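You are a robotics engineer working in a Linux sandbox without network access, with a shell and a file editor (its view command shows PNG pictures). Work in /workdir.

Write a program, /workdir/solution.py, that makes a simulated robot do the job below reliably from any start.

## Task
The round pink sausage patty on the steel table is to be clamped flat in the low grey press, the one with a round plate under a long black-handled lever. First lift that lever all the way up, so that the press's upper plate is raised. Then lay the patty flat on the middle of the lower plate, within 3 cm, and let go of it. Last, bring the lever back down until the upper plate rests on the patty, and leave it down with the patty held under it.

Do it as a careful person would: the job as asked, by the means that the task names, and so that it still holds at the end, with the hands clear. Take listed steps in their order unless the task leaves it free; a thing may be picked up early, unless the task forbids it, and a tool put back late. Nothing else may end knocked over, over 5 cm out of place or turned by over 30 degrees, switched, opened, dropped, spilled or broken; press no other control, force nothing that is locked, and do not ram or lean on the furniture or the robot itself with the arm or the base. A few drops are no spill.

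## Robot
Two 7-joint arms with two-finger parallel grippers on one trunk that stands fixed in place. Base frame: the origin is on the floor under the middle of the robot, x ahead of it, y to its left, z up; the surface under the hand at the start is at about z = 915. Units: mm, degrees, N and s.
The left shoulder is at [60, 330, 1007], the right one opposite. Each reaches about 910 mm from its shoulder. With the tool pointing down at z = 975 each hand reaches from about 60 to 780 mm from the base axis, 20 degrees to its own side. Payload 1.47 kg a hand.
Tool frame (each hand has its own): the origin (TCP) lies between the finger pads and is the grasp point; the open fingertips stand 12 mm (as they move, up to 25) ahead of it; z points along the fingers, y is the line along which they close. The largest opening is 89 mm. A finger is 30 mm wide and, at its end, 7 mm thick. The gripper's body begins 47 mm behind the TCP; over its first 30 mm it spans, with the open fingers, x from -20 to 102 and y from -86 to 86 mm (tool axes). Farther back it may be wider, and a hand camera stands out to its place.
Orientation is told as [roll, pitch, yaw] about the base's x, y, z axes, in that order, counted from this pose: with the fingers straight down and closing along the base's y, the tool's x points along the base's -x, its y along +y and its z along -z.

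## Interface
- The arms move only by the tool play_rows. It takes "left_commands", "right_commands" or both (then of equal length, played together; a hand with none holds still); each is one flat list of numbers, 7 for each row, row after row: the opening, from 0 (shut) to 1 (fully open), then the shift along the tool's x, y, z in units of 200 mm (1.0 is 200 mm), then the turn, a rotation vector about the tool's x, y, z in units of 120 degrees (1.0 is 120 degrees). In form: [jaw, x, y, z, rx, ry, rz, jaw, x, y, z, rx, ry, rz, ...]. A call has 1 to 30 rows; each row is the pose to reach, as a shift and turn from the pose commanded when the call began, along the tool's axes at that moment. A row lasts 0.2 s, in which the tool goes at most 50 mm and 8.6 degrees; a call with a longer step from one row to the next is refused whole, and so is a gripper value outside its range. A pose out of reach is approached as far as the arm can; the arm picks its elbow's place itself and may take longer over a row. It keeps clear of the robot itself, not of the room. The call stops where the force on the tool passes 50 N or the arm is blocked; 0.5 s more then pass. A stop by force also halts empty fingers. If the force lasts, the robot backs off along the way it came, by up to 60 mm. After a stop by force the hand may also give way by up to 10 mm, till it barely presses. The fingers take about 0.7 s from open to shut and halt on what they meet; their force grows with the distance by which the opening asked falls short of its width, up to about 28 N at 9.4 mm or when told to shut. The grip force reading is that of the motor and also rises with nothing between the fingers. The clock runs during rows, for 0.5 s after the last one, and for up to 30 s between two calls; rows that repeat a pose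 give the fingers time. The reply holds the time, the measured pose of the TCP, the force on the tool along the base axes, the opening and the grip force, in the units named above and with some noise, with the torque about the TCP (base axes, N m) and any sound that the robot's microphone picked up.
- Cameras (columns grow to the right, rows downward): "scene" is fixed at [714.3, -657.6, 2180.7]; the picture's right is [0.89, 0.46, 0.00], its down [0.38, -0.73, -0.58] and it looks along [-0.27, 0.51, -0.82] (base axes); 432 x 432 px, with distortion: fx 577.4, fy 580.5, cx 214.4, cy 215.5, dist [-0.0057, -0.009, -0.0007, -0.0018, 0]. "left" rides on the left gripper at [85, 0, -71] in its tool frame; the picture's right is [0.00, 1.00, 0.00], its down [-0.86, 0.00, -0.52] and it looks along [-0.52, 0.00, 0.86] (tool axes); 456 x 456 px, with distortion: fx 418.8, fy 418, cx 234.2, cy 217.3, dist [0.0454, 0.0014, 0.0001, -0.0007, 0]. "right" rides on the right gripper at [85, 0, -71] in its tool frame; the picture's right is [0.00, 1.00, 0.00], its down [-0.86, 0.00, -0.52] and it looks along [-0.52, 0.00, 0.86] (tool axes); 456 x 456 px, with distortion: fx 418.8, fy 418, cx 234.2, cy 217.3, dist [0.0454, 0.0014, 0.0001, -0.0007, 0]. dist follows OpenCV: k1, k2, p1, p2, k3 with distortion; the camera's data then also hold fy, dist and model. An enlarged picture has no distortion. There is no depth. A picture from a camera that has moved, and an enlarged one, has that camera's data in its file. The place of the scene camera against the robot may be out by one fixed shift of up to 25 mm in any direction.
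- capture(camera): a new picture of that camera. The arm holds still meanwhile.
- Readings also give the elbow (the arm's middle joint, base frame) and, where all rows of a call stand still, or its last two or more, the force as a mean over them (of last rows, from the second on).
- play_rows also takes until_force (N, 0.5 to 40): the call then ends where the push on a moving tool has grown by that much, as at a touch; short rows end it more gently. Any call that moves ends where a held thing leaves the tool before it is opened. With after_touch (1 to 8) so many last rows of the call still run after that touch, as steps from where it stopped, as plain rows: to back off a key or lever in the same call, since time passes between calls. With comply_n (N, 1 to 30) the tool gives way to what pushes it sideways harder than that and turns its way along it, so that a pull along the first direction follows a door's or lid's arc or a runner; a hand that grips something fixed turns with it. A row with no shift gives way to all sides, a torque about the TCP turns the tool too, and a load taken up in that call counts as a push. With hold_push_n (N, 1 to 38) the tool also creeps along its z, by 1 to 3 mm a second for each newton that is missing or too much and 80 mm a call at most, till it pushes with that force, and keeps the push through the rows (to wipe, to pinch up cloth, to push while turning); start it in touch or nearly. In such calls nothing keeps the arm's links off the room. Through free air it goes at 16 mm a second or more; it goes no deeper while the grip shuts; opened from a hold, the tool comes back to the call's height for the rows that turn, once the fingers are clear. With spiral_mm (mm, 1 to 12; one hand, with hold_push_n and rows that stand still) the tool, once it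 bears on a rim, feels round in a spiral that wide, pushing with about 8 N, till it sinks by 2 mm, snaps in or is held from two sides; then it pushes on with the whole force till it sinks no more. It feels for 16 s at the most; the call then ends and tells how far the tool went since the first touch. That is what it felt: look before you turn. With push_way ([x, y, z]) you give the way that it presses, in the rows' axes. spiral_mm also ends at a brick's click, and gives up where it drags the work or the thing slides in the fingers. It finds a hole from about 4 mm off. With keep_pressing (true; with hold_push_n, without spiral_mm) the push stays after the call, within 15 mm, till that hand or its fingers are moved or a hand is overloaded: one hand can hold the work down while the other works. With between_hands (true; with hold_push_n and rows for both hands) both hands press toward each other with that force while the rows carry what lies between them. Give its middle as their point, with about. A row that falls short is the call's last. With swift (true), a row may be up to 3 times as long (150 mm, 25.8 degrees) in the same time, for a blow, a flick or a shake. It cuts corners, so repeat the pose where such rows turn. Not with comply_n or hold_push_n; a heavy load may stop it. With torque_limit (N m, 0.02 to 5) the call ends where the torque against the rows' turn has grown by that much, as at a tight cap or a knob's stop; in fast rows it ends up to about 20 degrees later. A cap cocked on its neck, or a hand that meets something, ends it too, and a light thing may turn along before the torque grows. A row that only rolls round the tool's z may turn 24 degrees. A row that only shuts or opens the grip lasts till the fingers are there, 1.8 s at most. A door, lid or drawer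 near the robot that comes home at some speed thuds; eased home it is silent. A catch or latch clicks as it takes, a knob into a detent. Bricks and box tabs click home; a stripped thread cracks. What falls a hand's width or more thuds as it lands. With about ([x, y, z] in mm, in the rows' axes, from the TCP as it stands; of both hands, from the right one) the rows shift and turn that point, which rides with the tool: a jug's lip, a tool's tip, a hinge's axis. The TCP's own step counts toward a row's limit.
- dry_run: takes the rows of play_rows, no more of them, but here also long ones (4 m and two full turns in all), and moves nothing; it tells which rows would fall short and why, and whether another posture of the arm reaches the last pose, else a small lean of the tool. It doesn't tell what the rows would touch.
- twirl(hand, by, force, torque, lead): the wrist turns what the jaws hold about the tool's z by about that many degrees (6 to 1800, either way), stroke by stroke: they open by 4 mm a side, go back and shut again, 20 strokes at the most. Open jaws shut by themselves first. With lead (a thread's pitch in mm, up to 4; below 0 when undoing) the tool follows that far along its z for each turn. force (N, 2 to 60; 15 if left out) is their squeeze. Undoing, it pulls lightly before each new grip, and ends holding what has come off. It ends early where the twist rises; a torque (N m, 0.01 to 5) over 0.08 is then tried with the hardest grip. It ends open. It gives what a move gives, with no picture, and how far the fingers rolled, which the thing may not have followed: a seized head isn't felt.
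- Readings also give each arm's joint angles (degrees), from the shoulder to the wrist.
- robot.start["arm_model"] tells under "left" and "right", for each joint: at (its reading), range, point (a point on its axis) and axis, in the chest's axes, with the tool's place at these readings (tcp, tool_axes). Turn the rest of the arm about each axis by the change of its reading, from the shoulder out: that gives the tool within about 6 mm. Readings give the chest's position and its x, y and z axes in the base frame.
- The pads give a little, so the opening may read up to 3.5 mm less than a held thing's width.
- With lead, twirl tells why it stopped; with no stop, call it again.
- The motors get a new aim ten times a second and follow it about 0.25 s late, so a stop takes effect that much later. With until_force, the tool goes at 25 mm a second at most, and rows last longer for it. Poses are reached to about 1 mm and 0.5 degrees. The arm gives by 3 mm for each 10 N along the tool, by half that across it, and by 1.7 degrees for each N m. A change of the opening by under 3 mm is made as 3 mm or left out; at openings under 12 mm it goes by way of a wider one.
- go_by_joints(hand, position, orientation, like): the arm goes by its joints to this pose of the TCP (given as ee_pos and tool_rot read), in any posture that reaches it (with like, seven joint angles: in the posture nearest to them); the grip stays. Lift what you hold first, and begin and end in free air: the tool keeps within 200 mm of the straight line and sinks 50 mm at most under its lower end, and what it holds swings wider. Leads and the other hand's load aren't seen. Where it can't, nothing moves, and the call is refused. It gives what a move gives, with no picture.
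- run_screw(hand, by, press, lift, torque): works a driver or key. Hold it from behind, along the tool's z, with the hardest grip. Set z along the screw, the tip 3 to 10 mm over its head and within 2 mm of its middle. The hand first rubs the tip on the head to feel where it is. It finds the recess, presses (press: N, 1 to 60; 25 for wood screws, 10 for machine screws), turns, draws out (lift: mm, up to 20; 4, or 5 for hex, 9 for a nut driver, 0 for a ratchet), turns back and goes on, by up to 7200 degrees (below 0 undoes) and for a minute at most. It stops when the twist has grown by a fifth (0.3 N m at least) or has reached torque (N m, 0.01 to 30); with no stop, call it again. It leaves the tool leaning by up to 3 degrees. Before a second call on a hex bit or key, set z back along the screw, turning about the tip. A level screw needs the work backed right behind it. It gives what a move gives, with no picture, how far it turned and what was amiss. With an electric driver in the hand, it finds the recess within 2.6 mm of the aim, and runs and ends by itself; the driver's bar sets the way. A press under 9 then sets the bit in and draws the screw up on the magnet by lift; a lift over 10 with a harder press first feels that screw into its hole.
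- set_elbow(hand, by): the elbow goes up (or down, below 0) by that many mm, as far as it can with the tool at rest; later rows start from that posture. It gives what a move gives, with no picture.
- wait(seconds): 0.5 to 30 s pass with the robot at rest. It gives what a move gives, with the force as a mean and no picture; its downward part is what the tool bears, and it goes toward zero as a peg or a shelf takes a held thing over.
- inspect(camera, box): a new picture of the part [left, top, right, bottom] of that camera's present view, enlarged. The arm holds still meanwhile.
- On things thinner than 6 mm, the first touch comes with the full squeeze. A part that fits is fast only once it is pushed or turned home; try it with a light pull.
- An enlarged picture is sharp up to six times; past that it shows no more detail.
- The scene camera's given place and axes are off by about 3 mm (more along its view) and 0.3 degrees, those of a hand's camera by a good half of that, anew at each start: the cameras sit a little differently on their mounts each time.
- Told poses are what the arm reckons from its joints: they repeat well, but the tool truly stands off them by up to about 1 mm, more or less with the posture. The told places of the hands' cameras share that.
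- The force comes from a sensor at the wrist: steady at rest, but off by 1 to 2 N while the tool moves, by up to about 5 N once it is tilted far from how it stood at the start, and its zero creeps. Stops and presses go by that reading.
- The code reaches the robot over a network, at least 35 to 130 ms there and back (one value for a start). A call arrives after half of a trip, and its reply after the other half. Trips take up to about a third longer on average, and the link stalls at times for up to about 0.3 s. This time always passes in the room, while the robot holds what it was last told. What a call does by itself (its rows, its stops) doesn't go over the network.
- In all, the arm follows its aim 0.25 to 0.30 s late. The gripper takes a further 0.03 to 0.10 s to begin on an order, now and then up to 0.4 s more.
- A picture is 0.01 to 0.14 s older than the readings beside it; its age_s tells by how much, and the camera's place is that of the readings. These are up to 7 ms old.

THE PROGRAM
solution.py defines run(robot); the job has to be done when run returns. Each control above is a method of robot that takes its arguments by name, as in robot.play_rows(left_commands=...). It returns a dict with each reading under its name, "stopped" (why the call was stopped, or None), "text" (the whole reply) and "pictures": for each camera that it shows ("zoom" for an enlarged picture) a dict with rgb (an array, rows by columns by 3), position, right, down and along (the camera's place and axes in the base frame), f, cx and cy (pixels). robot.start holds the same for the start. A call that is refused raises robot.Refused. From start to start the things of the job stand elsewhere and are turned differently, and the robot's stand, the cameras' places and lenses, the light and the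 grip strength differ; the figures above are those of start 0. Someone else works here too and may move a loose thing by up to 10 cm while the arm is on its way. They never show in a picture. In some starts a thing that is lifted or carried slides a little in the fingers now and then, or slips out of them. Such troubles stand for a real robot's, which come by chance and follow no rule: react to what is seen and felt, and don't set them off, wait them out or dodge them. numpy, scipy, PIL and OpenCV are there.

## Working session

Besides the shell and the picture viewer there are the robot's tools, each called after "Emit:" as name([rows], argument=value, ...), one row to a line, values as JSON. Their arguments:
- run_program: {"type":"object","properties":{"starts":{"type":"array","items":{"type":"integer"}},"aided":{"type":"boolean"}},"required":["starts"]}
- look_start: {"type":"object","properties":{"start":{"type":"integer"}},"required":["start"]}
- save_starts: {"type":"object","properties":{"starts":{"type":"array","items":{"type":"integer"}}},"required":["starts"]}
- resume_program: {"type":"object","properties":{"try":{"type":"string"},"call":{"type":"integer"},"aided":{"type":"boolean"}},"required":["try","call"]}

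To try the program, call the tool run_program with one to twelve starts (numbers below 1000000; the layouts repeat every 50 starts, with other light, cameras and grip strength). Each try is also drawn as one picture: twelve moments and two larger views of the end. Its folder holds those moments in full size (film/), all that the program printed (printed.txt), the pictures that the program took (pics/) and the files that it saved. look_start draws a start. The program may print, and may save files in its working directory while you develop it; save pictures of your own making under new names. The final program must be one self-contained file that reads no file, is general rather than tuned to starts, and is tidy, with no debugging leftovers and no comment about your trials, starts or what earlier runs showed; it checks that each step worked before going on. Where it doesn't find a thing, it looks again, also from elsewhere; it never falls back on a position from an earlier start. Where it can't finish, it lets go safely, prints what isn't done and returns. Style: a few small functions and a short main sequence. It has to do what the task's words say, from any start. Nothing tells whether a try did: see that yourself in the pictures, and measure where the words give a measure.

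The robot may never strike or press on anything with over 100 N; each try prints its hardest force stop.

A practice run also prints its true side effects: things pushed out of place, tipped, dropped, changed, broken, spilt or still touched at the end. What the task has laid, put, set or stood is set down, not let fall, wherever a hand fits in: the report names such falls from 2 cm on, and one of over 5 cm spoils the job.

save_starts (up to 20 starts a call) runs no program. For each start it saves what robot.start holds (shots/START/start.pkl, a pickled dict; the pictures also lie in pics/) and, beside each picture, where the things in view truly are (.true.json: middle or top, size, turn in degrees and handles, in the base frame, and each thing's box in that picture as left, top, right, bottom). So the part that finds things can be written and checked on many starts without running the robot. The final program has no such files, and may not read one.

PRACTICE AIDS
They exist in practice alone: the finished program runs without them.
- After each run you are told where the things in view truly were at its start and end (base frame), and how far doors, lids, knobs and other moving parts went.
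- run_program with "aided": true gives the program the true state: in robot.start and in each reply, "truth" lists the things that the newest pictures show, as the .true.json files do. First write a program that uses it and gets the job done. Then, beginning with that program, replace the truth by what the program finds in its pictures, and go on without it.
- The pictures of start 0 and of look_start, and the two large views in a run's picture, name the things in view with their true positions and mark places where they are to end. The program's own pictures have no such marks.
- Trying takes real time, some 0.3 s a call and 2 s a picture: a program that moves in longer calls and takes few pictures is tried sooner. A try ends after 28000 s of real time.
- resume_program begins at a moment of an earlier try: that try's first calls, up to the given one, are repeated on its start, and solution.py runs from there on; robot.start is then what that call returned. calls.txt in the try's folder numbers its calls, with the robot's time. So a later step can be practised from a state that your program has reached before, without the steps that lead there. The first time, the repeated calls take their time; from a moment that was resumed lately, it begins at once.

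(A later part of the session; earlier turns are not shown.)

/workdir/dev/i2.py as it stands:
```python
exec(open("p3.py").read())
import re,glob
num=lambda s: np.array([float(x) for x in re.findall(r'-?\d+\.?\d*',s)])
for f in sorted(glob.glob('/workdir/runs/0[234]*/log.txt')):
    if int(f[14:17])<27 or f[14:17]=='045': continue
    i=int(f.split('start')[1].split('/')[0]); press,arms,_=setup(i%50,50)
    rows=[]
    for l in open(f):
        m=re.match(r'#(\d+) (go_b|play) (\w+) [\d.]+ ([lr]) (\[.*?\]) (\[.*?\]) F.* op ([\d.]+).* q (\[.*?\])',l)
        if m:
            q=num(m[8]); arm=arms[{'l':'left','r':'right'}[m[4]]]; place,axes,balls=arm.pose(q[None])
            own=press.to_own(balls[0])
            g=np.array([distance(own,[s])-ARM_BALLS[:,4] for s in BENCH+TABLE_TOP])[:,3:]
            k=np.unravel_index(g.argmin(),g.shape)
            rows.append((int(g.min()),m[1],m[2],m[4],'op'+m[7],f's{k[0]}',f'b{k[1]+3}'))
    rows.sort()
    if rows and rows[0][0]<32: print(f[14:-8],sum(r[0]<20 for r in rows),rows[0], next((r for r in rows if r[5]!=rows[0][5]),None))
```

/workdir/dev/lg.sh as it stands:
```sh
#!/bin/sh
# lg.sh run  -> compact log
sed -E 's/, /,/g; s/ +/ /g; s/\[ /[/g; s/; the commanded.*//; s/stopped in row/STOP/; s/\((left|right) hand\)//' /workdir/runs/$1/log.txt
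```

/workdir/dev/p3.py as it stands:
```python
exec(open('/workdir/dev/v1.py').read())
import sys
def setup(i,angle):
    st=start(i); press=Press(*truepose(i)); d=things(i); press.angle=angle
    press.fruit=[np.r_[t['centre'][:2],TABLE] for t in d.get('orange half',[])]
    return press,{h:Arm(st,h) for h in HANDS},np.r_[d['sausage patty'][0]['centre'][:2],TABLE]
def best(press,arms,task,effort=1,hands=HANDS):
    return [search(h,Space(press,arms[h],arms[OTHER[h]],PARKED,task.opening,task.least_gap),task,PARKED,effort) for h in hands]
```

Emit:
run_program(starts=[807,907,873,880,701,704,713,718,724,731,739,746])

```text
start 807: the program ran to its end; ended at 426 s after 230 calls; force stops 0; side effects: none; picture: runs/048_start807/film.png
truly, at the start (base frame, mm): tortilla press lever middle [770.0, 58.0, 978.0], turned to 95.0 degrees (shut 0.0, open 102.0); sausage patty middle [507.0, -333.0, 921.0], turned 130.0 degrees; tortilla press plate top [686.0, 62.0, 930.0], turned 88.0 degrees; citrus press lever middle [558.0, -353.0, 1294.0], turned to -0.0 degrees (shut 0.0, open 110.0); can of tomato soup middle [352.0, 381.0, 971.0], turned 85.0 degrees; can opener head middle [667.0, 403.0, 1147.0], slid to 0.0 (shut 0.0, open 85.0); can opener crank middle [673.0, 457.0, 1274.0], turned to 0.0 degrees (shut 0.0, open 360.0); dough ball middle [358.0, -124.0, 939.0], turned 88.0 degrees; can of tomato soup middle [354.0, 477.0, 971.0], turned 88.0 degrees; dough ball middle [365.0, 36.0, 939.0], turned 88.0 degrees; dough ball middle [361.0, -44.0, 939.0], turned 88.0 degrees; small cookie sheet middle [361.0, -44.0, 927.0], turned 88.0 degrees
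truly, at the end (base frame, mm): tortilla press lever middle [771.0, 58.0, 965.0], turned to 99.4 degrees (shut 0.0, open 102.0); sausage patty middle [698.0, 55.0, 936.0], turned -115.0 degrees; tortilla press plate top [686.0, 62.0, 930.0], turned 88.0 degrees
truly, parts that move: tortilla press lever turns from 0 (shut) to 102 (open) degrees: 95 at the start, -0 to 100 on the way, 99.4 at the end; citrus press lever turns from 0 (shut) to 110 (open) degrees: -0 at the start, -0 to -0 on the way, -0 at the end; can opener head slides from 0 (shut) to 85 (open) mm: 0 at the start, 0 to 0 on the way, 0 at the end; can opener crank turns from 0 (shut) to 360 (open) degrees: 0 at the start, 0 to 0 on the way, 0 at the end

start 907: the program ran to its end; ended at 456 s after 236 calls; force stops 0; side effects: none; picture: runs/048_start907/film.png
truly, at the start (base frame, mm): tortilla press lever middle [770.0, 58.0, 978.0], turned to 95.0 degrees (shut 0.0, open 102.0); sausage patty middle [507.0, -333.0, 921.0], turned 130.0 degrees; tortilla press plate top [686.0, 62.0, 930.0], turned 88.0 degrees; citrus press lever middle [558.0, -353.0, 1294.0], turned to -0.0 degrees (shut 0.0, open 110.0); can of tomato soup middle [353.0, 381.0, 971.0], turned 86.0 degrees; can of tomato soup middle [354.0, 477.0, 971.0], turned 88.0 degrees; can opener head middle [667.0, 403.0, 1147.0], slid to 0.0 (shut 0.0, open 85.0); dough ball middle [358.0, -124.0, 939.0], turned 88.0 degrees; can opener crank middle [673.0, 457.0, 1274.0], turned to 0.0 degrees (shut 0.0, open 360.0); blender jug middle [434.0, -683.0, 1168.0], turned 88.0 degrees; dough ball middle [361.0, -44.0, 939.0], turned 88.0 degrees; dough ball middle [365.0, 36.0, 939.0], turned 88.0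 degrees; small cookie sheet middle [361.0, -44.0, 927.0], turned 88.0 degrees
truly, at the end (base frame, mm): tortilla press lever middle [771.0, 58.0, 965.0], turned to 99.4 degrees (shut 0.0, open 102.0); sausage patty middle [696.0, 57.0, 936.0], turned -126.0 degrees; tortilla press plate top [686.0, 62.0, 930.0], turned 88.0 degrees
truly, parts that move: tortilla press lever turns from 0 (shut) to 102 (open) degrees: 95 at the start, -0 to 100 on the way, 99.4 at the end; citrus press lever turns from 0 (shut) to 110 (open) degrees: -0 at the start, -0 to -0 on the way, -0 at the end; can opener head slides from 0 (shut) to 85 (open) mm: 0 at the start, 0 to 0 on the way, 0 at the end; can opener crank turns from 0 (shut) to 360 (open) degrees: 0 at the start, 0 to 0 on the way, 0 at the end; rolling pin drawer slides from 0 (shut) to 338 (open) mm: 0 at the start, 0 to 0 on the way, 0 at the end

start 873: the program ran to its end; ended at 437 s after 236 calls; force stops 0; side effects: none; picture: runs/048_start873/film.png
truly, at the start (base frame, mm): tortilla press lever middle [750.0, 225.0, 978.0], turned to 95.0 degrees (shut 0.0, open 102.0); sausage patty middle [507.0, -190.0, 921.0], turned 40.0 degrees; tortilla press plate top [667.0, 219.0, 930.0], turned 94.0 degrees; citrus press lever middle [584.0, -207.0, 1294.0], turned to -0.0 degrees (shut 0.0, open 110.0); blender plug middle [298.0, -506.0, 990.0], turned 94.0 degrees; blender jug middle [496.0, -548.0, 1168.0], turned 94.0 degrees; blender lid middle [497.0, -573.0, 1277.0], turned 94.0 degrees; blender cord middle [354.0, -532.0, 928.0]; blender middle [497.0, -573.0, 990.0], turned 94.0 degrees; blender speed dial middle [590.0, -567.0, 1000.0], turned to 0.0 degrees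 (shut 0.0, open 120.0); dough ball middle [360.0, -1.0, 939.0], turned 94.0 degrees; dough ball middle [350.0, 159.0, 939.0], turned 94.0 degrees
truly, at the end (base frame, mm): tortilla press lever middle [751.0, 225.0, 966.0], turned to 99.1 degrees (shut 0.0, open 102.0); sausage patty middle [667.0, 218.0, 936.0], turned 104.0 degrees; tortilla press plate top [667.0, 219.0, 930.0], turned 94.0 degrees
truly, parts that move: tortilla press lever turns from 0 (shut) to 102 (open) degrees: 95 at the start, -0 to 100.1 on the way, 99.1 at the end; citrus press lever turns from 0 (shut) to 110 (open) degrees: -0 at the start, -0 to -0 on the way, -0 at the end; blender speed dial turns from 0 (shut) to 120 (open) degrees: 0 at the start, 0 to 0 on the way, 0 at the end

start 880: the program ran to its end; ended at 418 s after 223 calls; force stops 0; side effects: none; picture: runs/048_start880/film.png
truly, at the start (base frame, mm): tortilla press lever middle [735.0, 227.0, 978.0], turned to 95.0 degrees (shut 0.0, open 102.0); sausage patty middle [436.0, -147.0, 921.0], turned 104.0 degrees; citrus press lever middle [587.0, -211.0, 1294.0], turned to -0.0 degrees (shut 0.0, open 110.0); blender plug middle [314.0, -522.0, 990.0], turned 96.0 degrees; blender jug middle [514.0, -556.0, 1168.0], turned 96.0 degrees; blender cord middle [371.0, -546.0, 928.0]; blender middle [517.0, -581.0, 990.0], turned 96.0 degrees; dough ball middle [355.0, -15.0, 939.0], turned 96.0 degrees
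truly, at the end (base frame, mm): tortilla press lever middle [736.0, 227.0, 965.0], turned to 99.4 degrees (shut 0.0, open 102.0); sausage patty middle [654.0, 218.0, 936.0], turned 158.0 degrees; tortilla press plate top [652.0, 218.0, 930.0], turned 96.0 degrees
truly, parts that move: tortilla press lever turns from 0 (shut) to 102 (open) degrees: 95 at the start, -0 to 100.1 on the way, 99.4 at the end; citrus press lever turns from 0 (shut) to 110 (open) degrees: -0 at the start, -0 to -0 on the way, -0 at the end; can opener head slides from 0 (shut) to 85 (open) mm: 0 at the start, 0 to 0 on the way, 0 at the end; rolling pin drawer slides from 0 (shut) to 338 (open) mm: 0 at the start, 0 to 0 on the way, 0 at the end; scoop drawer slides from 0 (shut) to 338 (open) mm: 0 at the start, 0 to 0 on the way, 0 at the end

start 701: the program ran to its end; ended at 294 s after 193 calls; force stops 0; side effects: none; picture: runs/048_start701/film.png
truly, at the start (base frame, mm): tortilla press lever middle [443.0, -81.0, 978.0], turned to 95.0 degrees (shut 0.0, open 102.0); sausage patty middle [602.0, 131.0, 921.0], turned 95.0 degrees; tortilla press plate top [527.0, -84.0, 930.0], turned -91.0 degrees; citrus press lever middle [647.0, 334.0, 1294.0], turned to -0.0 degrees (shut 0.0, open 110.0); juice glass middle [401.0, 510.0, 958.0], turned -91.0 degrees; orange half middle [487.0, 191.0, 933.0], turned -91.0 degrees; orange half middle [509.0, 104.0, 933.0], turned -91.0 degrees; can opener crank middle [548.0, -478.0, 1274.0], turned to 0.0 degrees (shut 0.0, open 360.0); can opener head middle [553.0, -424.0, 1147.0], slid to 0.0 (shut 0.0, open 85.0)
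truly, at the end (base frame, mm): tortilla press lever middle [442.0, -81.0, 965.0], turned to 99.4 degrees (shut 0.0, open 102.0); sausage patty middle [530.0, -86.0, 936.0], turned -163.0 degrees; tortilla press plate top [527.0, -84.0, 930.0], turned -91.0 degrees
truly, parts that move: tortilla press lever turns from 0 (shut) to 102 (open) degrees: 95 at the start, -0 to 100.3 on the way, 99.4 at the end; citrus press lever turns from 0 (shut) to 110 (open) degrees: -0 at the start, -0 to -0 on the way, -0 at the end; can opener crank turns from 0 (shut) to 360 (open) degrees: 0 at the start, 0 to 0 on the way, 0 at the end; can opener head slides from 0 (shut) to 85 (open) mm: 0 at the start, 0 to 0 on the way, 0 at the end; rolling pin drawer slides from 0 (shut) to 338 (open) mm: 0 at the start, 0 to 0 on the way, 0 at the end

start 704: the program ran to its end; ended at 263 s after 179 calls; force stops 0; side effects: none; picture: runs/048_start704/film.png
truly, at the start (base frame, mm): tortilla press lever middle [474.0, -103.0, 978.0], turned to 95.0 degrees (shut 0.0, open 102.0); sausage patty middle [627.0, 159.0, 921.0], turned 130.0 degrees; orange half middle [424.0, 272.0, 933.0], turned -90.0 degrees; juice glass middle [415.0, 487.0, 958.0], turned -90.0 degrees; citrus press lever middle [666.0, 318.0, 1294.0], turned to -0.0 degrees (shut 0.0, open 110.0); orange half middle [448.0, 186.0, 933.0], turned -90.0 degrees
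truly, at the end (base frame, mm): tortilla press lever middle [473.0, -103.0, 964.0], turned to 99.7 degrees (shut 0.0, open 102.0); sausage patty middle [558.0, -103.0, 936.0], turned 98.0 degrees; tortilla press plate top [558.0, -102.0, 930.0], turned -90.0 degrees
truly, parts that move: tortilla press lever turns from 0 (shut) to 102 (open) degrees: 95 at the start, -0 to 100.1 on the way, 99.7 at the end; citrus press lever turns from 0 (shut) to 110 (open) degrees: -0 at the start, -0 to -0 on the way, -0 at the end; rolling pin drawer slides from 0 (shut) to 338 (open) mm: 0 at the start, 0 to 0 on the way, 0 at the end; scoop drawer slides from 0 (shut) to 338 (open) mm: 0 at the start, 0 to 0 on the way, 0 at the end

start 713: the program ran to its end; ended at 276 s after 182 calls; force stops 0; side effects: none; picture: runs/048_start713/film.png
truly, at the start (base frame, mm): tortilla press lever middle [406.0, -59.0, 978.0], turned to 95.0 degrees (shut 0.0, open 102.0); sausage patty middle [576.0, 89.0, 921.0], turned -72.0 degrees; tortilla press plate top [489.0, -52.0, 930.0], turned -85.0 degrees; citrus press lever middle [563.0, 376.0, 1294.0], turned to -0.0 degrees (shut 0.0, open 110.0); orange half middle [340.0, 141.0, 933.0], turned -85.0 degrees; can opener crank middle [553.0, -442.0, 1274.0], turned to 0.0 degrees (shut 0.0, open 360.0); orange half middle [372.0, 57.0, 933.0], turned -85.0 degrees; can opener head middle [553.0, -388.0, 1147.0], slid to 0.0 (shut 0.0, open 85.0)
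truly, at the end (base frame, mm): tortilla press lever middle [405.0, -60.0, 964.0], turned to 99.7 degrees (shut 0.0, open 102.0); sausage patty middle [491.0, -52.0, 936.0], turned -118.0 degrees; tortilla press plate top [489.0, -52.0, 930.0], turned -85.0 degrees
truly, parts that move: tortilla press lever turns from 0 (shut) to 102 (open) degrees: 95 at the start, -0 to 100.1 on the way, 99.7 at the end; citrus press lever turns from 0 (shut) to 110 (open) degrees: -0 at the start, -0 to -0 on the way, -0 at the end; can opener crank turns from 0 (shut) to 360 (open) degrees: 0 at the start, 0 to 0 on the way, 0 at the end; can opener head slides from 0 (shut) to 85 (open) mm: 0 at the start, 0 to 0 on the way, 0 at the end; rolling pin drawer slides from 0 (shut) to 338 (open) mm: 0 at the start, 0 to 0 on the way, 0 at the end

start 718: the program ran to its end; ended at 408 s after 239 calls; force stops 0; side effects: none; picture: runs/048_start718/film.png
truly, at the start (base frame, mm): tortilla press lever middle [455.0, -95.0, 978.0], turned to 95.0 degrees (shut 0.0, open 102.0); sausage patty middle [642.0, 118.0, 921.0], turned 74.0 degrees; tortilla press plate top [538.0, -85.0, 930.0], turned -83.0 degrees; citrus press lever middle [598.0, 345.0, 1294.0], turned to -0.0 degrees (shut 0.0, open 110.0); juice glass middle [329.0, 484.0, 958.0], turned -83.0 degrees; orange half middle [312.0, 163.0, 933.0], turned -83.0 degrees; orange half middle [346.0, 81.0, 933.0], turned -83.0 degrees
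truly, at the end (base frame, mm): tortilla press lever middle [454.0, -95.0, 966.0], turned to 99.2 degrees (shut 0.0, open 102.0); sausage patty middle [540.0, -83.0, 936.0], turned 148.0 degrees; tortilla press plate top [538.0, -85.0, 930.0], turned -83.0 degrees
truly, parts that move: tortilla press lever turns from 0 (shut) to 102 (open) degrees: 95 at the start, -0 to 100.1 on the way, 99.2 at the end; citrus press lever turns from 0 (shut) to 110 (open) degrees: -0 at the start, -0 to -0 on the way, -0 at the end; can opener head slides from 0 (shut) to 85 (open) mm: 0 at the start, 0 to 0 on the way, 0 at the end; can opener crank turns from 0 (shut) to 360 (open) degrees: 0 at the start, 0 to 0 on the way, 0 at the end; rolling pin drawer slides from 0 (shut) to 338 (open) mm: 0 at the start, 0 to 0 on the way, 0 at the end

start 724: the program ran to its end; ended at 381 s after 230 calls; force stops 0; side effects: none; picture: runs/048_start724/film.png
truly, at the start (base frame, mm): tortilla press lever middle [448.0, -119.0, 978.0], turned to 95.0 degrees (shut 0.0, open 102.0); sausage patty middle [631.0, 106.0, 921.0], turned -141.0 degrees; tortilla press plate top [531.0, -128.0, 930.0], turned -96.0 degrees; juice glass middle [458.0, 473.0, 958.0], turned -96.0 degrees; orange half middle [398.0, 161.0, 933.0], turned -96.0 degrees; citrus press lever middle [687.0, 277.0, 1294.0], turned to -0.0 degrees (shut 0.0, open 110.0); orange half middle [413.0, 73.0, 933.0], turned -96.0 degrees; can opener head middle [528.0, -470.0, 1147.0], slid to 0.0 (shut 0.0, open 85.0)
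truly, at the end (base frame, mm): tortilla press lever middle [447.0, -119.0, 966.0], turned to 99.2 degrees (shut 0.0, open 102.0); sausage patty middle [534.0, -132.0, 936.0], turned -77.0 degrees; tortilla press plate top [531.0, -128.0, 930.0], turned -96.0 degrees
truly, parts that move: tortilla press lever turns from 0 (shut) to 102 (open) degrees: 95 at the start, -0 to 100.2 on the way, 99.2 at the end; citrus press lever turns from 0 (shut) to 110 (open) degrees: -0 at the start, -0 to -0 on the way, -0 at the end; can opener head slides from 0 (shut) to 85 (open) mm: 0 at the start, 0 to 0 on the way, 0 at the end; rolling pin drawer slides from 0 (shut) to 338 (open) mm: 0 at the start, 0 to 0 on the way, 0 at the end; scoop drawer slides from 0 (shut) to 338 (open) mm: 0 at the start, 0 to 0 on the way, 0 at the end

start 731: the program ran to its end; ended at 251 s after 172 calls; force stops 0; side effects: none; picture: runs/048_start731/film.png
truly, at the start (base frame, mm): tortilla press lever middle [423.0, -110.0, 978.0], turned to 95.0 degrees (shut 0.0, open 102.0); sausage patty middle [575.0, 22.0, 921.0], turned -170.0 degrees; tortilla press plate top [507.0, -119.0, 930.0], turned -96.0 degrees; juice glass middle [431.0, 483.0, 958.0], turned -96.0 degrees; citrus press lever middle [661.0, 287.0, 1294.0], turned to -0.0 degrees (shut 0.0, open 110.0); orange half middle [374.0, 170.0, 933.0], turned -96.0 degrees; orange half middle [388.0, 82.0, 933.0], turned -96.0 degrees; can opener head middle [504.0, -460.0, 1147.0], slid to 0.0 (shut 0.0, open 85.0)
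truly, at the end (base frame, mm): tortilla press lever middle [422.0, -110.0, 965.0], turned to 99.4 degrees (shut 0.0, open 102.0); sausage patty middle [507.0, -121.0, 936.0], turned -154.0 degrees; tortilla press plate top [507.0, -119.0, 930.0], turned -96.0 degrees
truly, parts that move: tortilla press lever turns from 0 (shut) to 102 (open) degrees: 95 at the start, -0 to 100.2 on the way, 99.4 at the end; citrus press lever turns from 0 (shut) to 110 (open) degrees: -0 at the start, -0 to -0 on the way, -0 at the end; can opener head slides from 0 (shut) to 85 (open) mm: 0 at the start, 0 to 0 on the way, 0 at the end; rolling pin drawer slides from 0 (shut) to 338 (open) mm: 0 at the start, 0 to 0 on the way, 0 at the end; scoop drawer slides from 0 (shut) to 338 (open) mm: 0 at the start, 0 to 0 on the way, 0 at the end

start 739: the program ran to its end; ended at 276 s after 178 calls; force stops 0; side effects: none; picture: runs/048_start739/film.png
truly, at the start (base frame, mm): tortilla press lever middle [466.0, -168.0, 978.0], turned to 95.0 degrees (shut 0.0, open 102.0); sausage patty middle [495.0, 112.0, 921.0], turned -178.0 degrees; tortilla press plate top [550.0, -164.0, 930.0], turned -87.0 degrees; juice glass middle [381.0, 418.0, 958.0], turned -87.0 degrees; citrus press lever middle [639.0, 261.0, 1294.0], turned to -0.0 degrees (shut 0.0, open 110.0); soup bowl middle [431.0, 611.0, 943.0], turned -87.0 degrees; orange half middle [408.0, 33.0, 933.0], turned -87.0 degrees
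truly, at the end (base frame, mm): tortilla press lever middle [466.0, -168.0, 964.0], turned to 99.9 degrees (shut 0.0, open 102.0); sausage patty middle [551.0, -167.0, 936.0], turned 135.0 degrees; tortilla press plate top [550.0, -164.0, 930.0], turned -87.0 degrees
truly, parts that move: tortilla press lever turns from 0 (shut) to 102 (open) degrees: 95 at the start, 0 to 100.2 on the way, 99.9 at the end; citrus press lever turns from 0 (shut) to 110 (open) degrees: -0 at the start, -0 to -0 on the way, -0 at the end; rolling pin drawer slides from 0 (shut) to 338 (open) mm: 0 at the start, 0 to 0 on the way, 0 at the end; scoop drawer slides from 0 (shut) to 338 (open) mm: 0 at the start, 0 to 0 on the way, 0 at the end

start 746: the program ran to its end; ended at 264 s after 164 calls; force stops 0; side effects: none; picture: runs/048_start746/film.png
truly, at the start (base frame, mm): tortilla press lever middle [460.0, -69.0, 978.0], turned to 95.0 degrees (shut 0.0, open 102.0); sausage patty middle [664.0, 108.0, 921.0], turned -67.0 degrees; tortilla press plate top [544.0, -66.0, 930.0], turned -87.0 degrees; citrus press lever middle [634.0, 359.0, 1294.0], turned to -0.0 degrees (shut 0.0, open 110.0); orange half middle [327.0, 198.0, 933.0], turned -87.0 degrees; juice glass middle [376.0, 517.0, 958.0], turned -87.0 degrees; orange half middle [355.0, 113.0, 933.0], turned -87.0 degrees; can opener crank middle [592.0, -458.0, 1274.0], turned to 0.0 degrees (shut 0.0, open 360.0)
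truly, at the end (base frame, mm): tortilla press lever middle [459.0, -70.0, 966.0], turned to 99.2 degrees (shut 0.0, open 102.0); sausage patty middle [546.0, -67.0, 936.0], turned -73.0 degrees; tortilla press plate top [544.0, -66.0, 930.0], turned -87.0 degrees
truly, parts that move: tortilla press lever turns from 0 (shut) to 102 (open) degrees: 95 at the start, -0 to 100.2 on the way, 99.2 at the end; citrus press lever turns from 0 (shut) to 110 (open) degrees: -0 at the start, -0 to -0 on the way, -0 at the end; can opener crank turns from 0 (shut) to 360 (open) degrees: 0 at the start, 0 to 0 on the way, 0 at the end; can opener head slides from 0 (shut) to 85 (open) mm: 0 at the start, 0 to 0 on the way, 0 at the end; rolling pin drawer slides from 0 (shut) to 338 (open) mm: 0 at the start, 0 to 0 on the way, 0 at the end; scoop drawer slides from 0 (shut) to 338 (open) mm: 0 at the start, 0 to 0 on the way, 0 at the end
```

```bash
cd /workdir; cat runs/048_*/log.txt | grep -c REFUSED; grep -hoE "go_b dq[0-9]+" runs/048_*/log.txt | sed 's/go_b dq//' | sort -n | uniq -c | tail -8 | tr '\n' ';'; echo; for d in runs/048_*; do echo "== $d lifts $(grep -c '>> lift_patty' $d/log.txt) $(grep -E '>> (swing_lever|work_lever)' $d/log.txt | awk '{print $3}' | tr '\n' ' ')"; dev/lg.sh $(basename $d) | grep -E "STOP|blocked|stopped|go_b dq([3-9][0-9]|[0-9]{3})" | grep -v "as was asked" | cut -c1-230; cat $d/printed.txt; done; cd dev; python3 i2.py | grep -E "^04[78]"
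```

```text
0
      1 27;      1 28;      1 30;      1 33;      1 34;      1 87;      1 92;      1 102;
== runs/048_start701 lifts 1 bears True bears True 
== runs/048_start704 lifts 1 bears True bears True 
== runs/048_start713 lifts 1 bears True bears True 
== runs/048_start718 lifts 5 bears True bears True 
#99 play n4 149.1 l [638.8,114.5,964.5] [-0.1,-7.5,52.5] F [0.3,-0.1,-0.7] op 70.9 0.1 q [7 29 22 80 -19 72 -96] STOP 4 : the held thing left the tool
#112 play n15 201.5 l [547.9,-2.4,962.2] [-0.2,-2.5,8.3] F [0.5,-0.1,-0.4] op 70.9 0.0 q [13 24 27 89 -14 68 -129] STOP 10 : the held thing left the tool
#146 play n18 251.4 r [477.1,15.5,974.9] [0.0,-8.6,-78.4] F [-0.1,0.0,0.5] op 70.9 0.0 q [41 17 2 93 -8 74 -56] STOP 5 : the held thing left the tool
#159 play n17 276.7 r [484.3,-61.4,967.8] [0.2,-8.6,-27.0] F [-0.1,0.2,0.1] op 70.9 0.0 q [38 3 -3 114 -9 58 -114] STOP 13 : the held thing left the tool
== runs/048_start724 lifts 3 bears True bears True 
#121 play n30 205.4 l [549.4,-21.7,964.4] [-0.5,-6.3,-17.7] F [1.1,0.6,0.2] op 71.8 0.1 q [-6 32 54 90 -30 67 -144] STOP 30 : the held thing left the tool
#153 play n3 252.0 r [527.0,-28.5,963.2] [0.0,-7.9,-92.5] F [-0.2,-0.5,0.1] op 71.0 0.0 q [20 22 19 90 -13 75 -46] STOP 3 : the held thing left the tool
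== runs/048_start731 lifts 1 bears True bears True 
== runs/048_start739 lifts 1 bears True bears True 
== runs/048_start746 lifts 1 bears True bears True 
== runs/048_start807 lifts 1 stalls bears True bears True 
#55 play n4 104.6 l [864.1,56.6,994.4] [77.2,36.9,-146.1] F [6.9,-0.7,-4.4] op 30.4 2.3 q [-134 -78 102 66 156 65 -39] STOP 4 : the arm was blocked (hand on something outside)
#212 play n3 403.2 l [894.3,42.5,966.6] [72.6,24.3,-144.3] F [0.9,-1.5,2.4] op 30.4 1.8 q [24 69 -26 40 110 39 -31] STOP 3 : the arm was blocked (hand on something outside)
== runs/048_start873 lifts 3 bears True bears True 
#126 play n30 216.8 l [529.7,-6.9,971.4] [0.0,-17.9,13.7] F [-0.1,0.3,-0.5] op 68.0 0.1 q [-16 28 67 101 -46 65 -100] STOP 11 : the held thing left the tool
== runs/048_start880 lifts 2 bears True bears True 
#128 go_b dq33 231.6 l [421.3,299.5,1215.0] [31.7,69.1,-176.4] F [-3.2,-0.1,-0.1] op 88.7 0.1 q [35 -72 -31 157 -11 21 -8] 
#129 go_b dq92 234.3 l [382.0,301.9,1249.2] [51.6,76.1,-164.3] F [-3.4,-0.3,0.2] op 88.7 0.0 q [-7 -36 -27 135 -109 -61 92] 
#130 go_b dq102 235.5 l [407.2,364.3,1276.0] [41.5,69.5,-163.5] F [-3.3,-0.2,-0.2] op 88.7 0.1 q [-25 -27 -18 120 -113 -67 106] 
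#131 go_b dq87 239.8 l [419.7,409.1,1308.8] [37.0,64.2,-158.3] F [-2.8,0.1,-0.1] op 88.7 0.0 q [-42 -49 1 130 63 65 -53] 
== runs/048_start907 lifts 2 bears True bears True 
#51 go_b dq34 93.8 l [643.9,38.2,1223.2] [31.3,55.2,160.8] F [0.4,0.4,-0.5] op 55.9 0.0 q [-89 -26 88 94 83 61 -55] 
#80 go_b dq30 149.1 l [478.3,244.2,1250.3] [-17.0,56.4,109.6] F [0.4,0.2,-0.3] op 56.4 0.1 q [-76 -47 33 120 83 103 -95] 
047_start707 6 (12, '49', 'play', 'l', 'op55.9', 's0', 'b14') (13, '110', 'play', 'l', 'op34.4', 's8', 'b18')
047_start709 0 (22, '171', 'play', 'l', 'op34.1', 's16', 'b19') (40, '149', 'go_b', 'l', 'op56.4', 's3', 'b18')
047_start807 6 (15, '62', 'play', 'l', 'op25.6', 's0', 'b14') (17, '123', 'play', 'l', 'op34.0', 's8', 'b18')
047_start823 0 (20, '47', 'play', 'l', 'op30.0', 's0', 'b14') (25, '44', 'go_b', 'l', 'op56.0', 's7', 'b18')
047_start830 0 (27, '188', 'go_b', 'l', 'op55.7', 's7', 'b18') (31, '46', 'play', 'l', 'op23.5', 's0', 'b14')
047_start857 15 (9, '236', 'play', 'l', 'op34.0', 's11', 'b9') (13, '69', 'play', 'l', 'op32.5', 's0', 'b14')
048_start701 0 (30, '48', 'go_b', 'l', 'op56.0', 's2', 'b18') (39, '136', 'play', 'l', 'op88.8', 's3', 'b15')
048_start807 3 (16, '56', 'play', 'l', 'op30.4', 's0', 'b14') (19, '112', 'play', 'l', 'op34.0', 's8', 'b18')
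048_start873 0 (23, '59', 'play', 'l', 'op56.0', 's0', 'b14') (24, '58', 'go_b', 'l', 'op56.0', 's7', 'b18')
048_start880 0 (27, '207', 'go_b', 'l', 'op56.4', 's7', 'b18') (31, '58', 'play', 'l', 'op56.1', 's0', 'b14')
048_start907 9 (9, '63', 'play', 'l', 'op32.9', 's7', 'b18') (9, '64', 'play', 'l', 'op33.1', 's8', 'b18')
```

```bash
cd /workdir && dev/lg.sh 048_start880 | awk '/^#121 /{p=1} /^#140 /{p=0} p' | cut -c1-220; echo;  dev/lg.sh 047_start857 | awk '/^#219 /{p=1} /^#242 /{p=0} p' | grep '^#' | cut -c1-200
```

```text
#121 play n20 219.0 l [584.6,376.3,940.5] [0.2,41.6,-173.1] F [-1.2,0.6,-0.3] op 74.1 9.5 q [41 -3 -53 142 -46 -3 40] STOP 20 : the force on the tool changed by as much as was asked
>> ease_down True [0.0s]
>> carry_patty None [0.0s]
#122 play n3 220.3 l [583.7,376.2,940.5] [0.2,41.5,-173.1] F [-1.4,0.4,-0.2] op 88.7 0.1 q [40 -3 -53 142 -47 -2 41] 
#123 play n6 224.3 l [527.6,369.6,1004.4] [0.2,41.6,-173.1] F [-1.5,0.4,-0.3] op 88.7 0.2 q [33 -28 -41 148 -55 18 43] 
#124 capture {'camera': 'left'}
 disc [587.7 375.7 915. ] 1.0
>> find_patty [587.7 375.7 915. ] [0.1s]
>> search Plan left score 0.76 room 0.93 choice [40. 10. 62. 65. 24. 25. 62. 54. 77. 51.] q [-21. 25. 20. 75. -5. 91. 17.] [1.5s]
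>> search Plan right score -0.61 room -0.61 choice [94. 20. 28. 91. 39. 62. 77. 23. 43. 49.] q [74. 51. -36. 64. 54. 31. -35.] [0.1s]
>> plan_move (carry_task,[653.5 218.2 930. ],Plan left score 0.76 room 0.93 choice [40. 10. 62. 65. 24. 25. 62. 54. 77. 51.] q [-21. 25. 20. 75. -5. 91. 17.]) [1.7s]
#125 go_b dq1 228.0 l [512.9,340.0,1066.0] [6.6,47.8,-175.9] F [-1.9,0.3,-0.2] op 88.7 0.0 q [36 -41 -40 150 -51 20 35] 
#126 go_b dq2 229.1 l [489.5,319.2,1122.8] [13.4,54.6,-178.0] F [-2.6,0.1,-0.5] op 88.7 0.1 q [40 -54 -40 151 -47 22 27] 
#127 go_b dq3 230.1 l [458.4,304.6,1172.7] [21.5,61.8,-178.3] F [-2.7,0.0,-0.4] op 88.7 0.1 q [43 -66 -39 153 -44 24 20] 
#128 go_b dq33 231.6 l [421.3,299.5,1215.0] [31.7,69.1,-176.4] F [-3.2,-0.1,-0.1] op 88.7 0.1 q [35 -72 -31 157 -11 21 -8] 
#129 go_b dq92 234.3 l [382.0,301.9,1249.2] [51.6,76.1,-164.3] F [-3.4,-0.3,0.2] op 88.7 0.0 q [-7 -36 -27 135 -109 -61 92] 
#130 go_b dq102 235.5 l [407.2,364.3,1276.0] [41.5,69.5,-163.5] F [-3.3,-0.2,-0.2] op 88.7 0.1 q [-25 -27 -18 120 -113 -67 106] 
#131 go_b dq87 239.8 l [419.7,409.1,1308.8] [37.0,64.2,-158.3] F [-2.8,0.1,-0.1] op 88.7 0.0 q [-42 -49 1 130 63 65 -53] 
#132 go_b dq1 242.1 l [432.8,435.1,1342.0] [34.6,59.2,-152.6] F [-2.7,0.1,-0.4] op 88.7 0.0 q [27 -57 -28 124 -14 44 7] 
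#133 go_b dq1 243.1 l [453.3,445.5,1369.9] [32.5,54.8,-148.2] F [-2.4,0.4,-0.7] op 88.7 0.1 q [19 -45 -24 113 -6 49 7] 
#134 go_b dq1 244.2 l [498.7,408.8,1334.6] [13.7,46.0,-160.1] F [-1.9,0.5,0.1] op 88.7 0.1 q [11 -31 -15 106 -5 57 9] 
#135 go_b dq1 245.3 l [545.2,385.4,1270.6] [3.2,33.9,-164.4] F [-1.0,0.4,-0.4] op 88.7 0.1 q [3 -18 -6 98 -6 65 12] 
#136 go_b dq8 246.3 l [582.5,374.8,1189.5] [-1.5,19.4,-164.9] F [-0.5,0.2,-0.2] op 88.7 0.1 q [3 -3 -5 90 -6 74 14] 
#137 go_b dq0 247.4 l [602.3,375.1,1101.5] [-2.3,4.7,-163.0] F [0.2,0.7,-0.2] op 88.7 0.1 q [-12 10 10 83 -5 82 15] 
#138 go_b dq1 248.5 l [604.7,381.8,1021.2] [0.1,-10.4,-161.0] F [0.5,0.5,-0.6] op 88.7 0.0 q [-20 24 19 75 -4 91 17] 
#139 capture {'camera': 'left'}
>> note_fruit None [array([701.2, 33.8,915. ]),array([734.4,-49.7,915. ]),array([586.9,377.2,915. ])] [0.1s]
 disc [588. 377.5 915. ] 0.72
>> find_patty [588. 377.5 915. ] [0.2s]
>> home_in None [1.3s]

#219 play n6 445.5 l [576.6,67.2,1246.6] [-149.7,60.2,-45.5] F [-23.8,2.2,-7.6] op 34.0 11.4 q [7 6 -2 116 120 91 -141] 
#220 play n6 447.9 l [622.1,64.4,1247.9] [-165.5,64.3,-58.8] F [-23.7,1.1,-6.3] op 34.0 12.2 q [8 11 -1 109 122 86 -132] 
#221 play n6 450.3 l [666.6,61.4,1242.2] [174.5,66.4,-76.6] F [-24.0,0.6,-4.4] op 34.0 11.1 q [8 16 -1 101 124 80 -124] 
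#222 play n6 452.6 l [709.3,58.0,1230.3] [154.5,66.0,-93.8] F [-25.0,0.0,-2.8] op 34.0 11.4 q [8 22 0 94 125 74 -116] 
#223 play n6 455.0 l [748.7,54.7,1213.1] [135.5,63.4,-109.8] F [-24.7,-0.8,0.7] op 34.0 11.4 q [9 27 0 86 125 67 -108] 
#224 play n6 457.4 l [785.3,51.6,1189.9] [121.0,59.3,-121.4] F [-24.0,-2.4,3.0] op 34.0 11.2 q [10 34 0 78 124 60 -99] 
#225 play n6 459.8 l [818.4,49.7,1160.6] [109.1,54.2,-129.7] F [-22.0,-3.3,5.7] op 34.0 10.9 q [11 40 -1 70 122 54 -90] 
#226 play n6 462.1 l [845.1,47.6,1128.4] [99.8,48.4,-135.8] F [-21.4,-3.8,9.1] op 34.0 10.9 q [13 46 -2 62 118 48 -80] 
#227 play n6 464.5 l [867.1,46.5,1091.5] [92.2,42.5,-139.4] F [-19.1,-5.2,12.0] op 34.0 10.9 q [14 52 -3 55 114 43 -70] 
#228 play n6 466.9 l [882.4,46.0,1053.5] [85.0,36.5,-142.1] F [-13.1,-5.8,16.4] op 34.0 11.0 q [16 58 -5 48 108 39 -57] 
#229 play n6 469.2 l [892.8,45.2,1012.3] [78.8,30.4,-143.9] F [-3.8,-7.6,19.8] op 33.7 11.0 q [17 64 -8 42 102 36 -44] 
#230 play n3 470.9 l [894.8,44.8,986.3] [75.1,26.9,-144.8] F [2.6,-9.6,20.5] op 34.0 10.1 q [18 67 -10 39 98 36 -36] 
#231 play n3 472.0 l [895.1,44.7,983.3] [74.5,26.4,-144.9] F [-1.7,-9.1,19.8] op 34.0 10.5 q [18 67 -10 39 98 36 -35] 
#232 play n3 473.2 l [895.0,44.8,979.4] [74.0,26.0,-145.0] F [-1.5,-8.9,19.5] op 33.7 10.7 q [18 68 -10 39 97 35 -34] 
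#233 play n3 474.4 l [894.7,44.8,977.6] [73.5,25.6,-145.0] F [2.8,-9.6,20.4] op 33.7 10.6 q [18 68 -10 39 97 35 -33] 
#234 play n3 475.6 l [894.9,44.8,974.1] [73.1,24.9,-145.4] F [0.1,-9.9,20.2] op 34.0 11.0 q [18 68 -11 38 96 36 -32] 
#235 play n3 476.7 l [895.1,44.5,971.7] [73.0,24.5,-145.2] F [3.1,-9.6,20.7] op 34.0 11.2 q [18 68 -10 38 96 36 -32] 
#236 play n3 477.9 l [895.3,44.6,970.6] [72.4,24.7,-145.3] F [2.7,-9.0,21.7] op 34.0 11.2 q [18 69 -11 38 96 35 -31] 
#237 play n3 479.1 l [894.8,44.6,968.7] [72.2,23.9,-145.2] F [0.4,-8.4,22.9] op 34.3 11.6 q [18 69 -11 38 95 35 -30] 
#238 play n3 480.7 l [894.9,43.6,970.0] [72.4,23.9,-145.1] F [-2.6,-1.7,1.9] op 30.4 1.7 q [18 68 -10 38 95 35 -30] STOP 3 : the arm was blocked (hand on something outside)
#239 play n4 482.3 l [896.1,56.6,979.2] [75.7,28.2,-144.4] F [-0.7,-1.0,0.7] op 30.8 0.8 q [16 66 -7 42 100 36 -42] 
#240 play n3 483.7 l [896.0,56.6,978.6] [75.7,28.2,-144.4] F [-0.3,-0.6,-0.5] op 55.6 0.0 q [16 66 -7 42 100 36 -42] 
#241 play n6 487.7 l [839.6,118.3,997.0] [75.7,28.2,-144.4] F [-1.0,-1.0,-1.3] op 55.6 0.0 q [10 44 -3 74 106 41 -58] 
```

```bash
cd /workdir && dev/lg.sh 048_start880 | awk '/^#139 /{p=1} /^#175 /{p=0} p' | grep -v "go_b" | cut -c1-200 | grep -v ">> search"; cat src/b_vision.py; ls runs/048_start880/pics | grep png
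```

```text
#139 capture {'camera': 'left'}
>> note_fruit None [array([701.2, 33.8,915. ]),array([734.4,-49.7,915. ]),array([586.9,377.2,915. ])] [0.1s]
 disc [588. 377.5 915. ] 0.72
>> find_patty [588. 377.5 915. ] [0.2s]
>> home_in None [1.3s]
#140 capture {'camera': 'left'}
 disc [587.5 377. 915. ] 0.72
>> find_patty [587.5 377. 915. ] [0.2s]
>> plan_move (carry_task,[653.5 218.2 930. ],Plan left score 0.20 room 0.29 choice [47. 0. 48. 47. 44. 30. 73. 38. 85. 6.] q [-50. 21. 55. 90. -18. 81. -12.]) [128.7s]
#151 capture {'camera': 'left'}
>> note_fruit None [array([701.2, 33.8,915. ]),array([734.4,-49.7,915. ]),array([585.7,377.4,915. ])] [0.1s]
 disc [585.9 377.6 915. ] 0.94
>> find_patty [585.9 377.6 915. ] [0.1s]
#152 play n5 292.6 l [587.6,377.3,970.4] [0.0,-3.0,160.6] F [-0.1,0.1,0.1] op 88.7 0.0 q [-49 20 52 98 -18 73 -12] 
#153 capture {'camera': 'left'}
 disc [587.4 376.4 915. ] 0.94
>> find_patty [587.4 376.4 915. ] [0.1s]
>> home_in Plan left score 0.20 room 0.29 choice [47. 0. 48. 47. 44. 30. 73. 38. 85. 6.] q [-50. 21. 55. 90. -18. 81. -12.] [1.3s]
#154 play n18 296.9 l [586.5,376.7,936.9] [0.1,-3.2,160.3] F [0.3,0.4,0.3] op 88.7 0.0 q [-49 22 51 102 -19 68 -11] 
>> ease_down True [0.0s]
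#155 play n3 298.6 l [586.8,376.6,937.3] [0.1,-3.1,160.3] F [-0.4,0.2,2.7] op 73.5 9.1 q [-48 22 51 102 -19 68 -11] 
#156 play n5 300.1 l [586.4,377.8,970.2] [0.1,-3.2,160.3] F [0.0,0.2,-0.4] op 73.5 8.9 q [-49 20 51 98 -17 73 -13] 
>> lift_patty True [0.0s]
#157 play n25 305.9 l [653.6,217.6,971.0] [-0.3,-3.1,155.9] F [0.0,-0.1,-0.1] op 73.5 8.7 q [-20 38 48 75 -28 82 2] 
#158 play n12 309.1 l [654.3,218.5,951.9] [-0.4,-3.1,155.9] F [-0.1,0.2,-0.2] op 73.5 9.0 q [-22 39 49 77 -30 80 3] STOP 12 : the force on the tool changed by as much as was asked
>> ease_down True [0.0s]
>> carry_patty None [0.0s]
#159 play n3 310.5 l [654.3,218.5,951.9] [-0.4,-3.1,155.9] F [-0.1,0.1,0.3] op 88.7 0.0 q [-22 39 49 77 -30 80 3] 
#160 play n6 314.5 l [658.7,216.4,1036.6] [-0.4,-3.1,155.9] F [-0.1,0.0,0.1] op 88.7 0.1 q [-15 39 48 60 -28 94 0] 
#161 capture {'camera': 'left'}
 disc [653.8 217.6 930. ] 0.78
>> find_patty [653.8 217.6 930. ] [0.2s]
#162 play n3 319.9 l [658.7,216.3,1036.6] [-0.4,-3.1,155.9] F [0.0,0.2,0.1] op 56.1 0.0 q [-15 39 48 60 -28 94 0] 


# ---------------------------------------------------------------- seeing

def project(picture, points):
    """Row and column at which a picture shows points of the base frame."""
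    frame = np.array([picture["right"], picture["down"], picture["along"]])
    x, y, depth = np.moveaxis((points - picture["position"]) @ frame.T, -1, 0)
    x, y = x / np.maximum(depth, 1), y / np.maximum(depth, 1)
    k1, k2, p1, p2 = picture.get("dist", np.zeros(4))[:4]
    square = np.minimum(x * x + y * y, 1)
    gain = 1 + (k1 + k2 * square) * square + 2 * (p1 * y + p2 * x)
    return np.array([picture["cy"] + picture.get("fy", picture["f"]) * (y * gain + p1 * square),
                     picture["cx"] + picture["f"] * (x * gain + p2 * square)])


def sample(image, pixels):
    return map_coordinates(image, pixels, order=1)


def blur(image, picture, place, size):
    """The image smoothed over a length that is measured at the given place."""
    pixels = size * picture["f"] / np.linalg.norm(place - picture["position"])
    return cv2.GaussianBlur(image, (0, 0), max(pixels, 0.7))


def brightness(picture):
    return np.log(picture["rgb"].max(2).astype(np.float32) + 20)


def pinkness(picture):
    red, green, blue = np.moveaxis(picture["rgb"].astype(np.float32), 2, 0)
    usual = np.interp(red, [40, 140, 230, 255], [22, 60, 60, 36])
    pink = (red - green - 0.8 * (green - blue)) / usual
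    not_brown = (blue + 14 - 0.42 * red) / 6
    return ((pink - 0.2) / 0.6).clip(0, 1) * not_brown.clip(0, 1)


def orangeness(picture):
    red, green, blue = np.moveaxis(picture["rgb"].astype(np.float32), 2, 0)
    return ((red - blue) / (red + 40) / 0.3 - 1).clip(0, 1) * (green > blue)


def grid(*ranges):
    return np.stack(np.meshgrid(*ranges, indexing="ij"), -1).reshape(-1, len(ranges))


def ring(radius, count):
    return turn("z", np.arange(count) * 360 / count) @ [radius, 0, 0]


def posed(stands, points):
    """Points of the press's frame in the base frame, for rows of the press's x, y and yaw."""
    return carried(points, stands * [1, 1, 0], turn("z", stands[:, 2]))


def edge_match(picture, image, places, ways):
    """How well the image's edges run along the given ways at these places."""
    pixels = project(picture, places)
    along = project(picture, places + unit(ways)) - pixels
    along /= np.maximum(np.hypot(*along), 1e-6)
    slope = [sample(part, pixels) for part in np.gradient(image)]
    across = np.abs(slope[0] * along[1] - slope[1] * along[0])
    lengthwise = np.abs(slope[0] * along[0] + slope[1] * along[1])
    return (np.sqrt(across) - np.sqrt(lengthwise)).mean(-1)


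def rod_match(picture, image, axis):
    """How well the image shows both sides of a part of the lever, given as points on its axis."""
    way = axis[..., -1:, :] - axis[..., :1, :]
    across = HANDLE_RADIUS * unit(np.cross(way, axis - picture["position"]))
    return edge_match(picture, image, np.concatenate([axis + across, axis - across], -2), way)


def lever_axes(angle):
    return on_lever(angle, np.linspace(50, 220, 8)), on_handle(angle, np.linspace(10, 120, 8))


def press_match(picture, image, stands):
    """How well the image shows the closed press at each stand; every part of it has to show."""
    corners = np.array([[-41, -74.5, 0], [169, -74.5, 0], [169, 74.5, 0], [-41, 74.5, 0]]) + BASE_TOP * UP
    sides = np.roll(corners, 1, 0) - corners
    outline = (corners + np.linspace(0.07, 0.93, 8)[:, None, None] * sides).reshape(-1, 3)
    rim, turned = ring(PLATE_RADIUS, 24), stands * [0, 0, 1]
    parts = [edge_match(picture, image, posed(stands, outline), posed(turned, np.tile(sides, (8, 1)))),
             edge_match(picture, image, posed(stands, PLATE + rim), posed(turned, np.cross(UP, rim)))]
    parts += [rod_match(picture, image, posed(stands, axis)) for axis in lever_axes(LEVER_REST)]
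    return np.sqrt(np.maximum(parts, 0)).mean(0) ** 2


def press_guesses(picture):
    """Stands at which a dark handle would lie at the end of a brighter bar, with the table clear of the robot."""
    handle = on_handle(LEVER_REST, np.array([65, 15, 115]))
    bar = on_lever(LEVER_REST, np.array([218, 170, 120, 60]), 8)
    image = blur(brightness(picture), picture, WORK_MIDDLE, 3)
    spots = grid(np.arange(50, 1150, 6), np.arange(-600, 600, 6), [handle[0, 2]])
    level = sample(image, project(picture, spots))
    spots = spots[(level > 0) & (level < np.percentile(level[level > 0], 45))]
    found = []
    for yaw in np.arange(0, 360, 1.5):
        shifts = (np.r_[handle, bar] - handle[0]) @ turn("z", yaw).T
        level = sample(image, project(picture, spots[:, None] + shifts))
        contrast = np.minimum(np.median(level[:, 3:], 1) - level[:, :3].max(1), level[:, 3] - level[:, 1])
        hinges = spots[(contrast > 0.65) & (level.min(1) > 0), :2] - turn("z", yaw)[:2, 0] * handle[0, 0]
        u = (np.array([[0, 330], [0, -330]]) - hinges[:, None]) @ turn("z", yaw)[:2, 0]
        hinges = hinges[((u > TABLE_FRONT).all(1) | (u < TABLE_BACK).all(1)) & (np.hypot(*hinges.T) < 950)]
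        found.append(np.c_[hinges, np.full(len(hinges), yaw)])
    return np.concatenate(found)


def refine_stand(picture, stands):
    """How well the press matches at the best stand near the given ones, and that stand."""
    for size in (4, 4, 2.5, 2.5, 1.5, 1, 1):
        match = press_match(picture, blur(brightness(picture), picture, WORK_MIDDLE, size), stands)
        best = stands[np.argsort(-match)[:12]]
        steps = rng.normal(0, 0.6 * size, (40 * len(best), 3)) * [1, 1, 0.3]
        steps[:, :2] -= 120 * np.radians(steps[:, 2:]) * turn("z", best[0, 2])[:2, 1]
        stands = np.r_[best, np.tile(best, (40, 1)) + steps]
    return match.max(), *best[0]


def fit_press(picture, stands):
    """The press that matches best at or near the given stands, or None if it doesn't show."""
    image = blur(brightness(picture), picture, WORK_MIDDLE, 4)
    match = [m for k in range(0, len(stands), 2000) for m in press_match(picture, image, stands[k:k + 2000])]
    stands, fits = stands[np.argsort(match)[::-1]], [(0, 0, 0, 0)]
    while len(stands) and len(fits) <= 24:
        alike = np.linalg.norm((stands - stands[0]) * [1, 1, 5], axis=1) < 25
        fits.append(refine_stand(picture, stands[alike][:12]))
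        stands = stands[~alike]
    best, *stand = max(fits)
    return Press(*stand) if best > 0.13 else None


def lever_angle(picture, press):
    """The angle at which a picture shows the lever's sides and the start of its dark handle, or None."""
    angles = np.arange(-4, 108, 0.5)[:, None]
    image = blur(brightness(picture), picture, WORK_MIDDLE, 2.5)
    bar, handle, seam = map(press.to_base, (*lever_axes(angles), on_handle(angles, np.array([8, -4]))))
    light, dark, step = (sample(image, project(picture, part)) for part in (bar, handle, seam))
    match = (rod_match(picture, image, bar) + rod_match(picture, image, handle)) * (1 + np.diff(step)[:, 0].clip(0, 1))
    match *= (np.median(light, 1) > np.median(dark, 1)) & (np.median(dark, 1) > 0)
    return angles[match.argmax(), 0] if match.max() > 0.25 else None


def disc_steps(picture, image, centres, radius, height, width, axes=np.eye(3)[None]):
    """How far the image steps down along the outline of a tapered disc that stands at each centre.

    On the near side the step may lie past the disc's mirror image in the steel."""
    out, up = carried(ring(1, 36), np.zeros(3), axes), axes[:, None, :, 2]
    sight = picture["position"] - centres[:, None]
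    facing = (((sight * out).sum(2) - radius) * height / (sight * up).sum(2) / (TAPER * radius))[..., None]
    foot, to_top = centres[:, None] + radius * out, height * up - TAPER * radius * out
    rim = foot + to_top * (facing < -1)
    mirrored = rim + to_top * [1, 1, -1] * (facing > 1)
    deep, inner, outer, past = (sample(image, project(picture, places + d * out))
                                for places, d in ((rim, -14), (rim, -width), (rim, width), (mirrored, width)))
    return (np.minimum(inner, deep + 0.15) - (outer + past) / 2).clip(0.05, 0.7)


def find_disc(picture, image, centres, radius, height):
    """The best place for a disc, at or near the given centres, and the share of its outline that shows."""
    fill = sample(blur(image, picture, centres.mean(0), 15), project(picture, centres))
    centres = centres[fill >= min(0.1, fill.max())]
    for width in (5, 3, 2, 2):
        smooth = blur(image, picture, centres.mean(0), width / 2)
        best = centres[disc_steps(picture, smooth, centres, radius, height, width).sum(1).argmax()]
        centres = best + grid(*[np.linspace(-1, 1, 13) * width] * 2, [0])
    return best, (disc_steps(picture, smooth, best[None], radius, height, 4) > 0.3).mean()


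def on_bench(press, near=WORK_MIDDLE, within=1000):
    """Places on the table, and on the press's base and lower plate, at which a thing may lie."""
    own = grid(np.arange(-370, TABLE_FRONT, 4), np.arange(-640, 640, 4), [TABLE])
    own[:, 2] = rest_height(own)
    places = press.to_base(own)
    return places[(places[:, 0] < 950) & (np.linalg.norm(places - near, axis=1) < within)]


def apart_from(places, spots, gap):
    for spot in spots:
        places = places[np.linalg.norm(places - spot, axis=1) > gap]
    return places


def find_leaning(picture, image, near):
    """The place under the middle of a patty that leans on something, and the share of its outline that shows."""
    best = np.r_[near[:2], 0, 0]
    for width in (9, 9, 7, 5, 4, 3, 3):
        tries = best + rng.normal(0, 1.5 * width, (800, 4)) * rng.random((800, 1))
        axes = turn("x", tries[:, 2].clip(-50, 50)) @ turn("y", tries[:, 3].clip(-50, 50))
        centres = np.c_[tries[:, :2], TABLE + PATTY_RADIUS * np.hypot(*axes[:, :2, 2].T)]
        smooth = blur(image, picture, near, width / 2)
        steps = disc_steps(picture, smooth, centres, PATTY_RADIUS, PATTY_HEIGHT, width, axes)
        pick = steps.sum(1).argmax()
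        best = tries[pick]
    return np.r_[best[:2], near[2]], (steps[pick] > 0.3).mean()


def find_patty(picture, places, least=0.5):
    """The middle of the patty's underside, if the picture shows it at or near one of the places."""
    image = pinkness(picture)
    place, shown = find_disc(picture, image, places, PATTY_RADIUS, PATTY_HEIGHT)
    if 0.3 < shown < 0.8:
        under, whole = find_leaning(picture, image, place)
        if whole > 0.9:
            return under
    return place if shown >= least else None


def note_fruit(picture, press):
    """Enter the orange halves among the press's surroundings, as far as the picture shows them."""
    places, image = on_bench(press), orangeness(picture)
    for _ in range(3):
        place, shown = find_disc(picture, image, places, FRUIT_RADIUS, FRUIT_RADIUS / 3)
        places = apart_from(places, [place], 1.8 * FRUIT_RADIUS)
        sight = place + np.arange(5, 700, 10)[:, None] * unit(picture["position"] - place)
        if shown > 0.5 and distance(press.to_own(sight), BENCH + BASES).min() > 4:
            press.fruit = [old for old in press.fruit if np.linalg.norm(old - place) > FRUIT_RADIUS] + [place]
000_left.png
000_right.png
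000_scene.png
001_scene.png
033_left.png
042_scene.png
122_scene.png
123_scene.png
137_left.png
139_left.png
150_left.png
167_left.png
168_left.png
180_left.png
182_left.png
192_left.png
258_scene.png
259_scene.png
```

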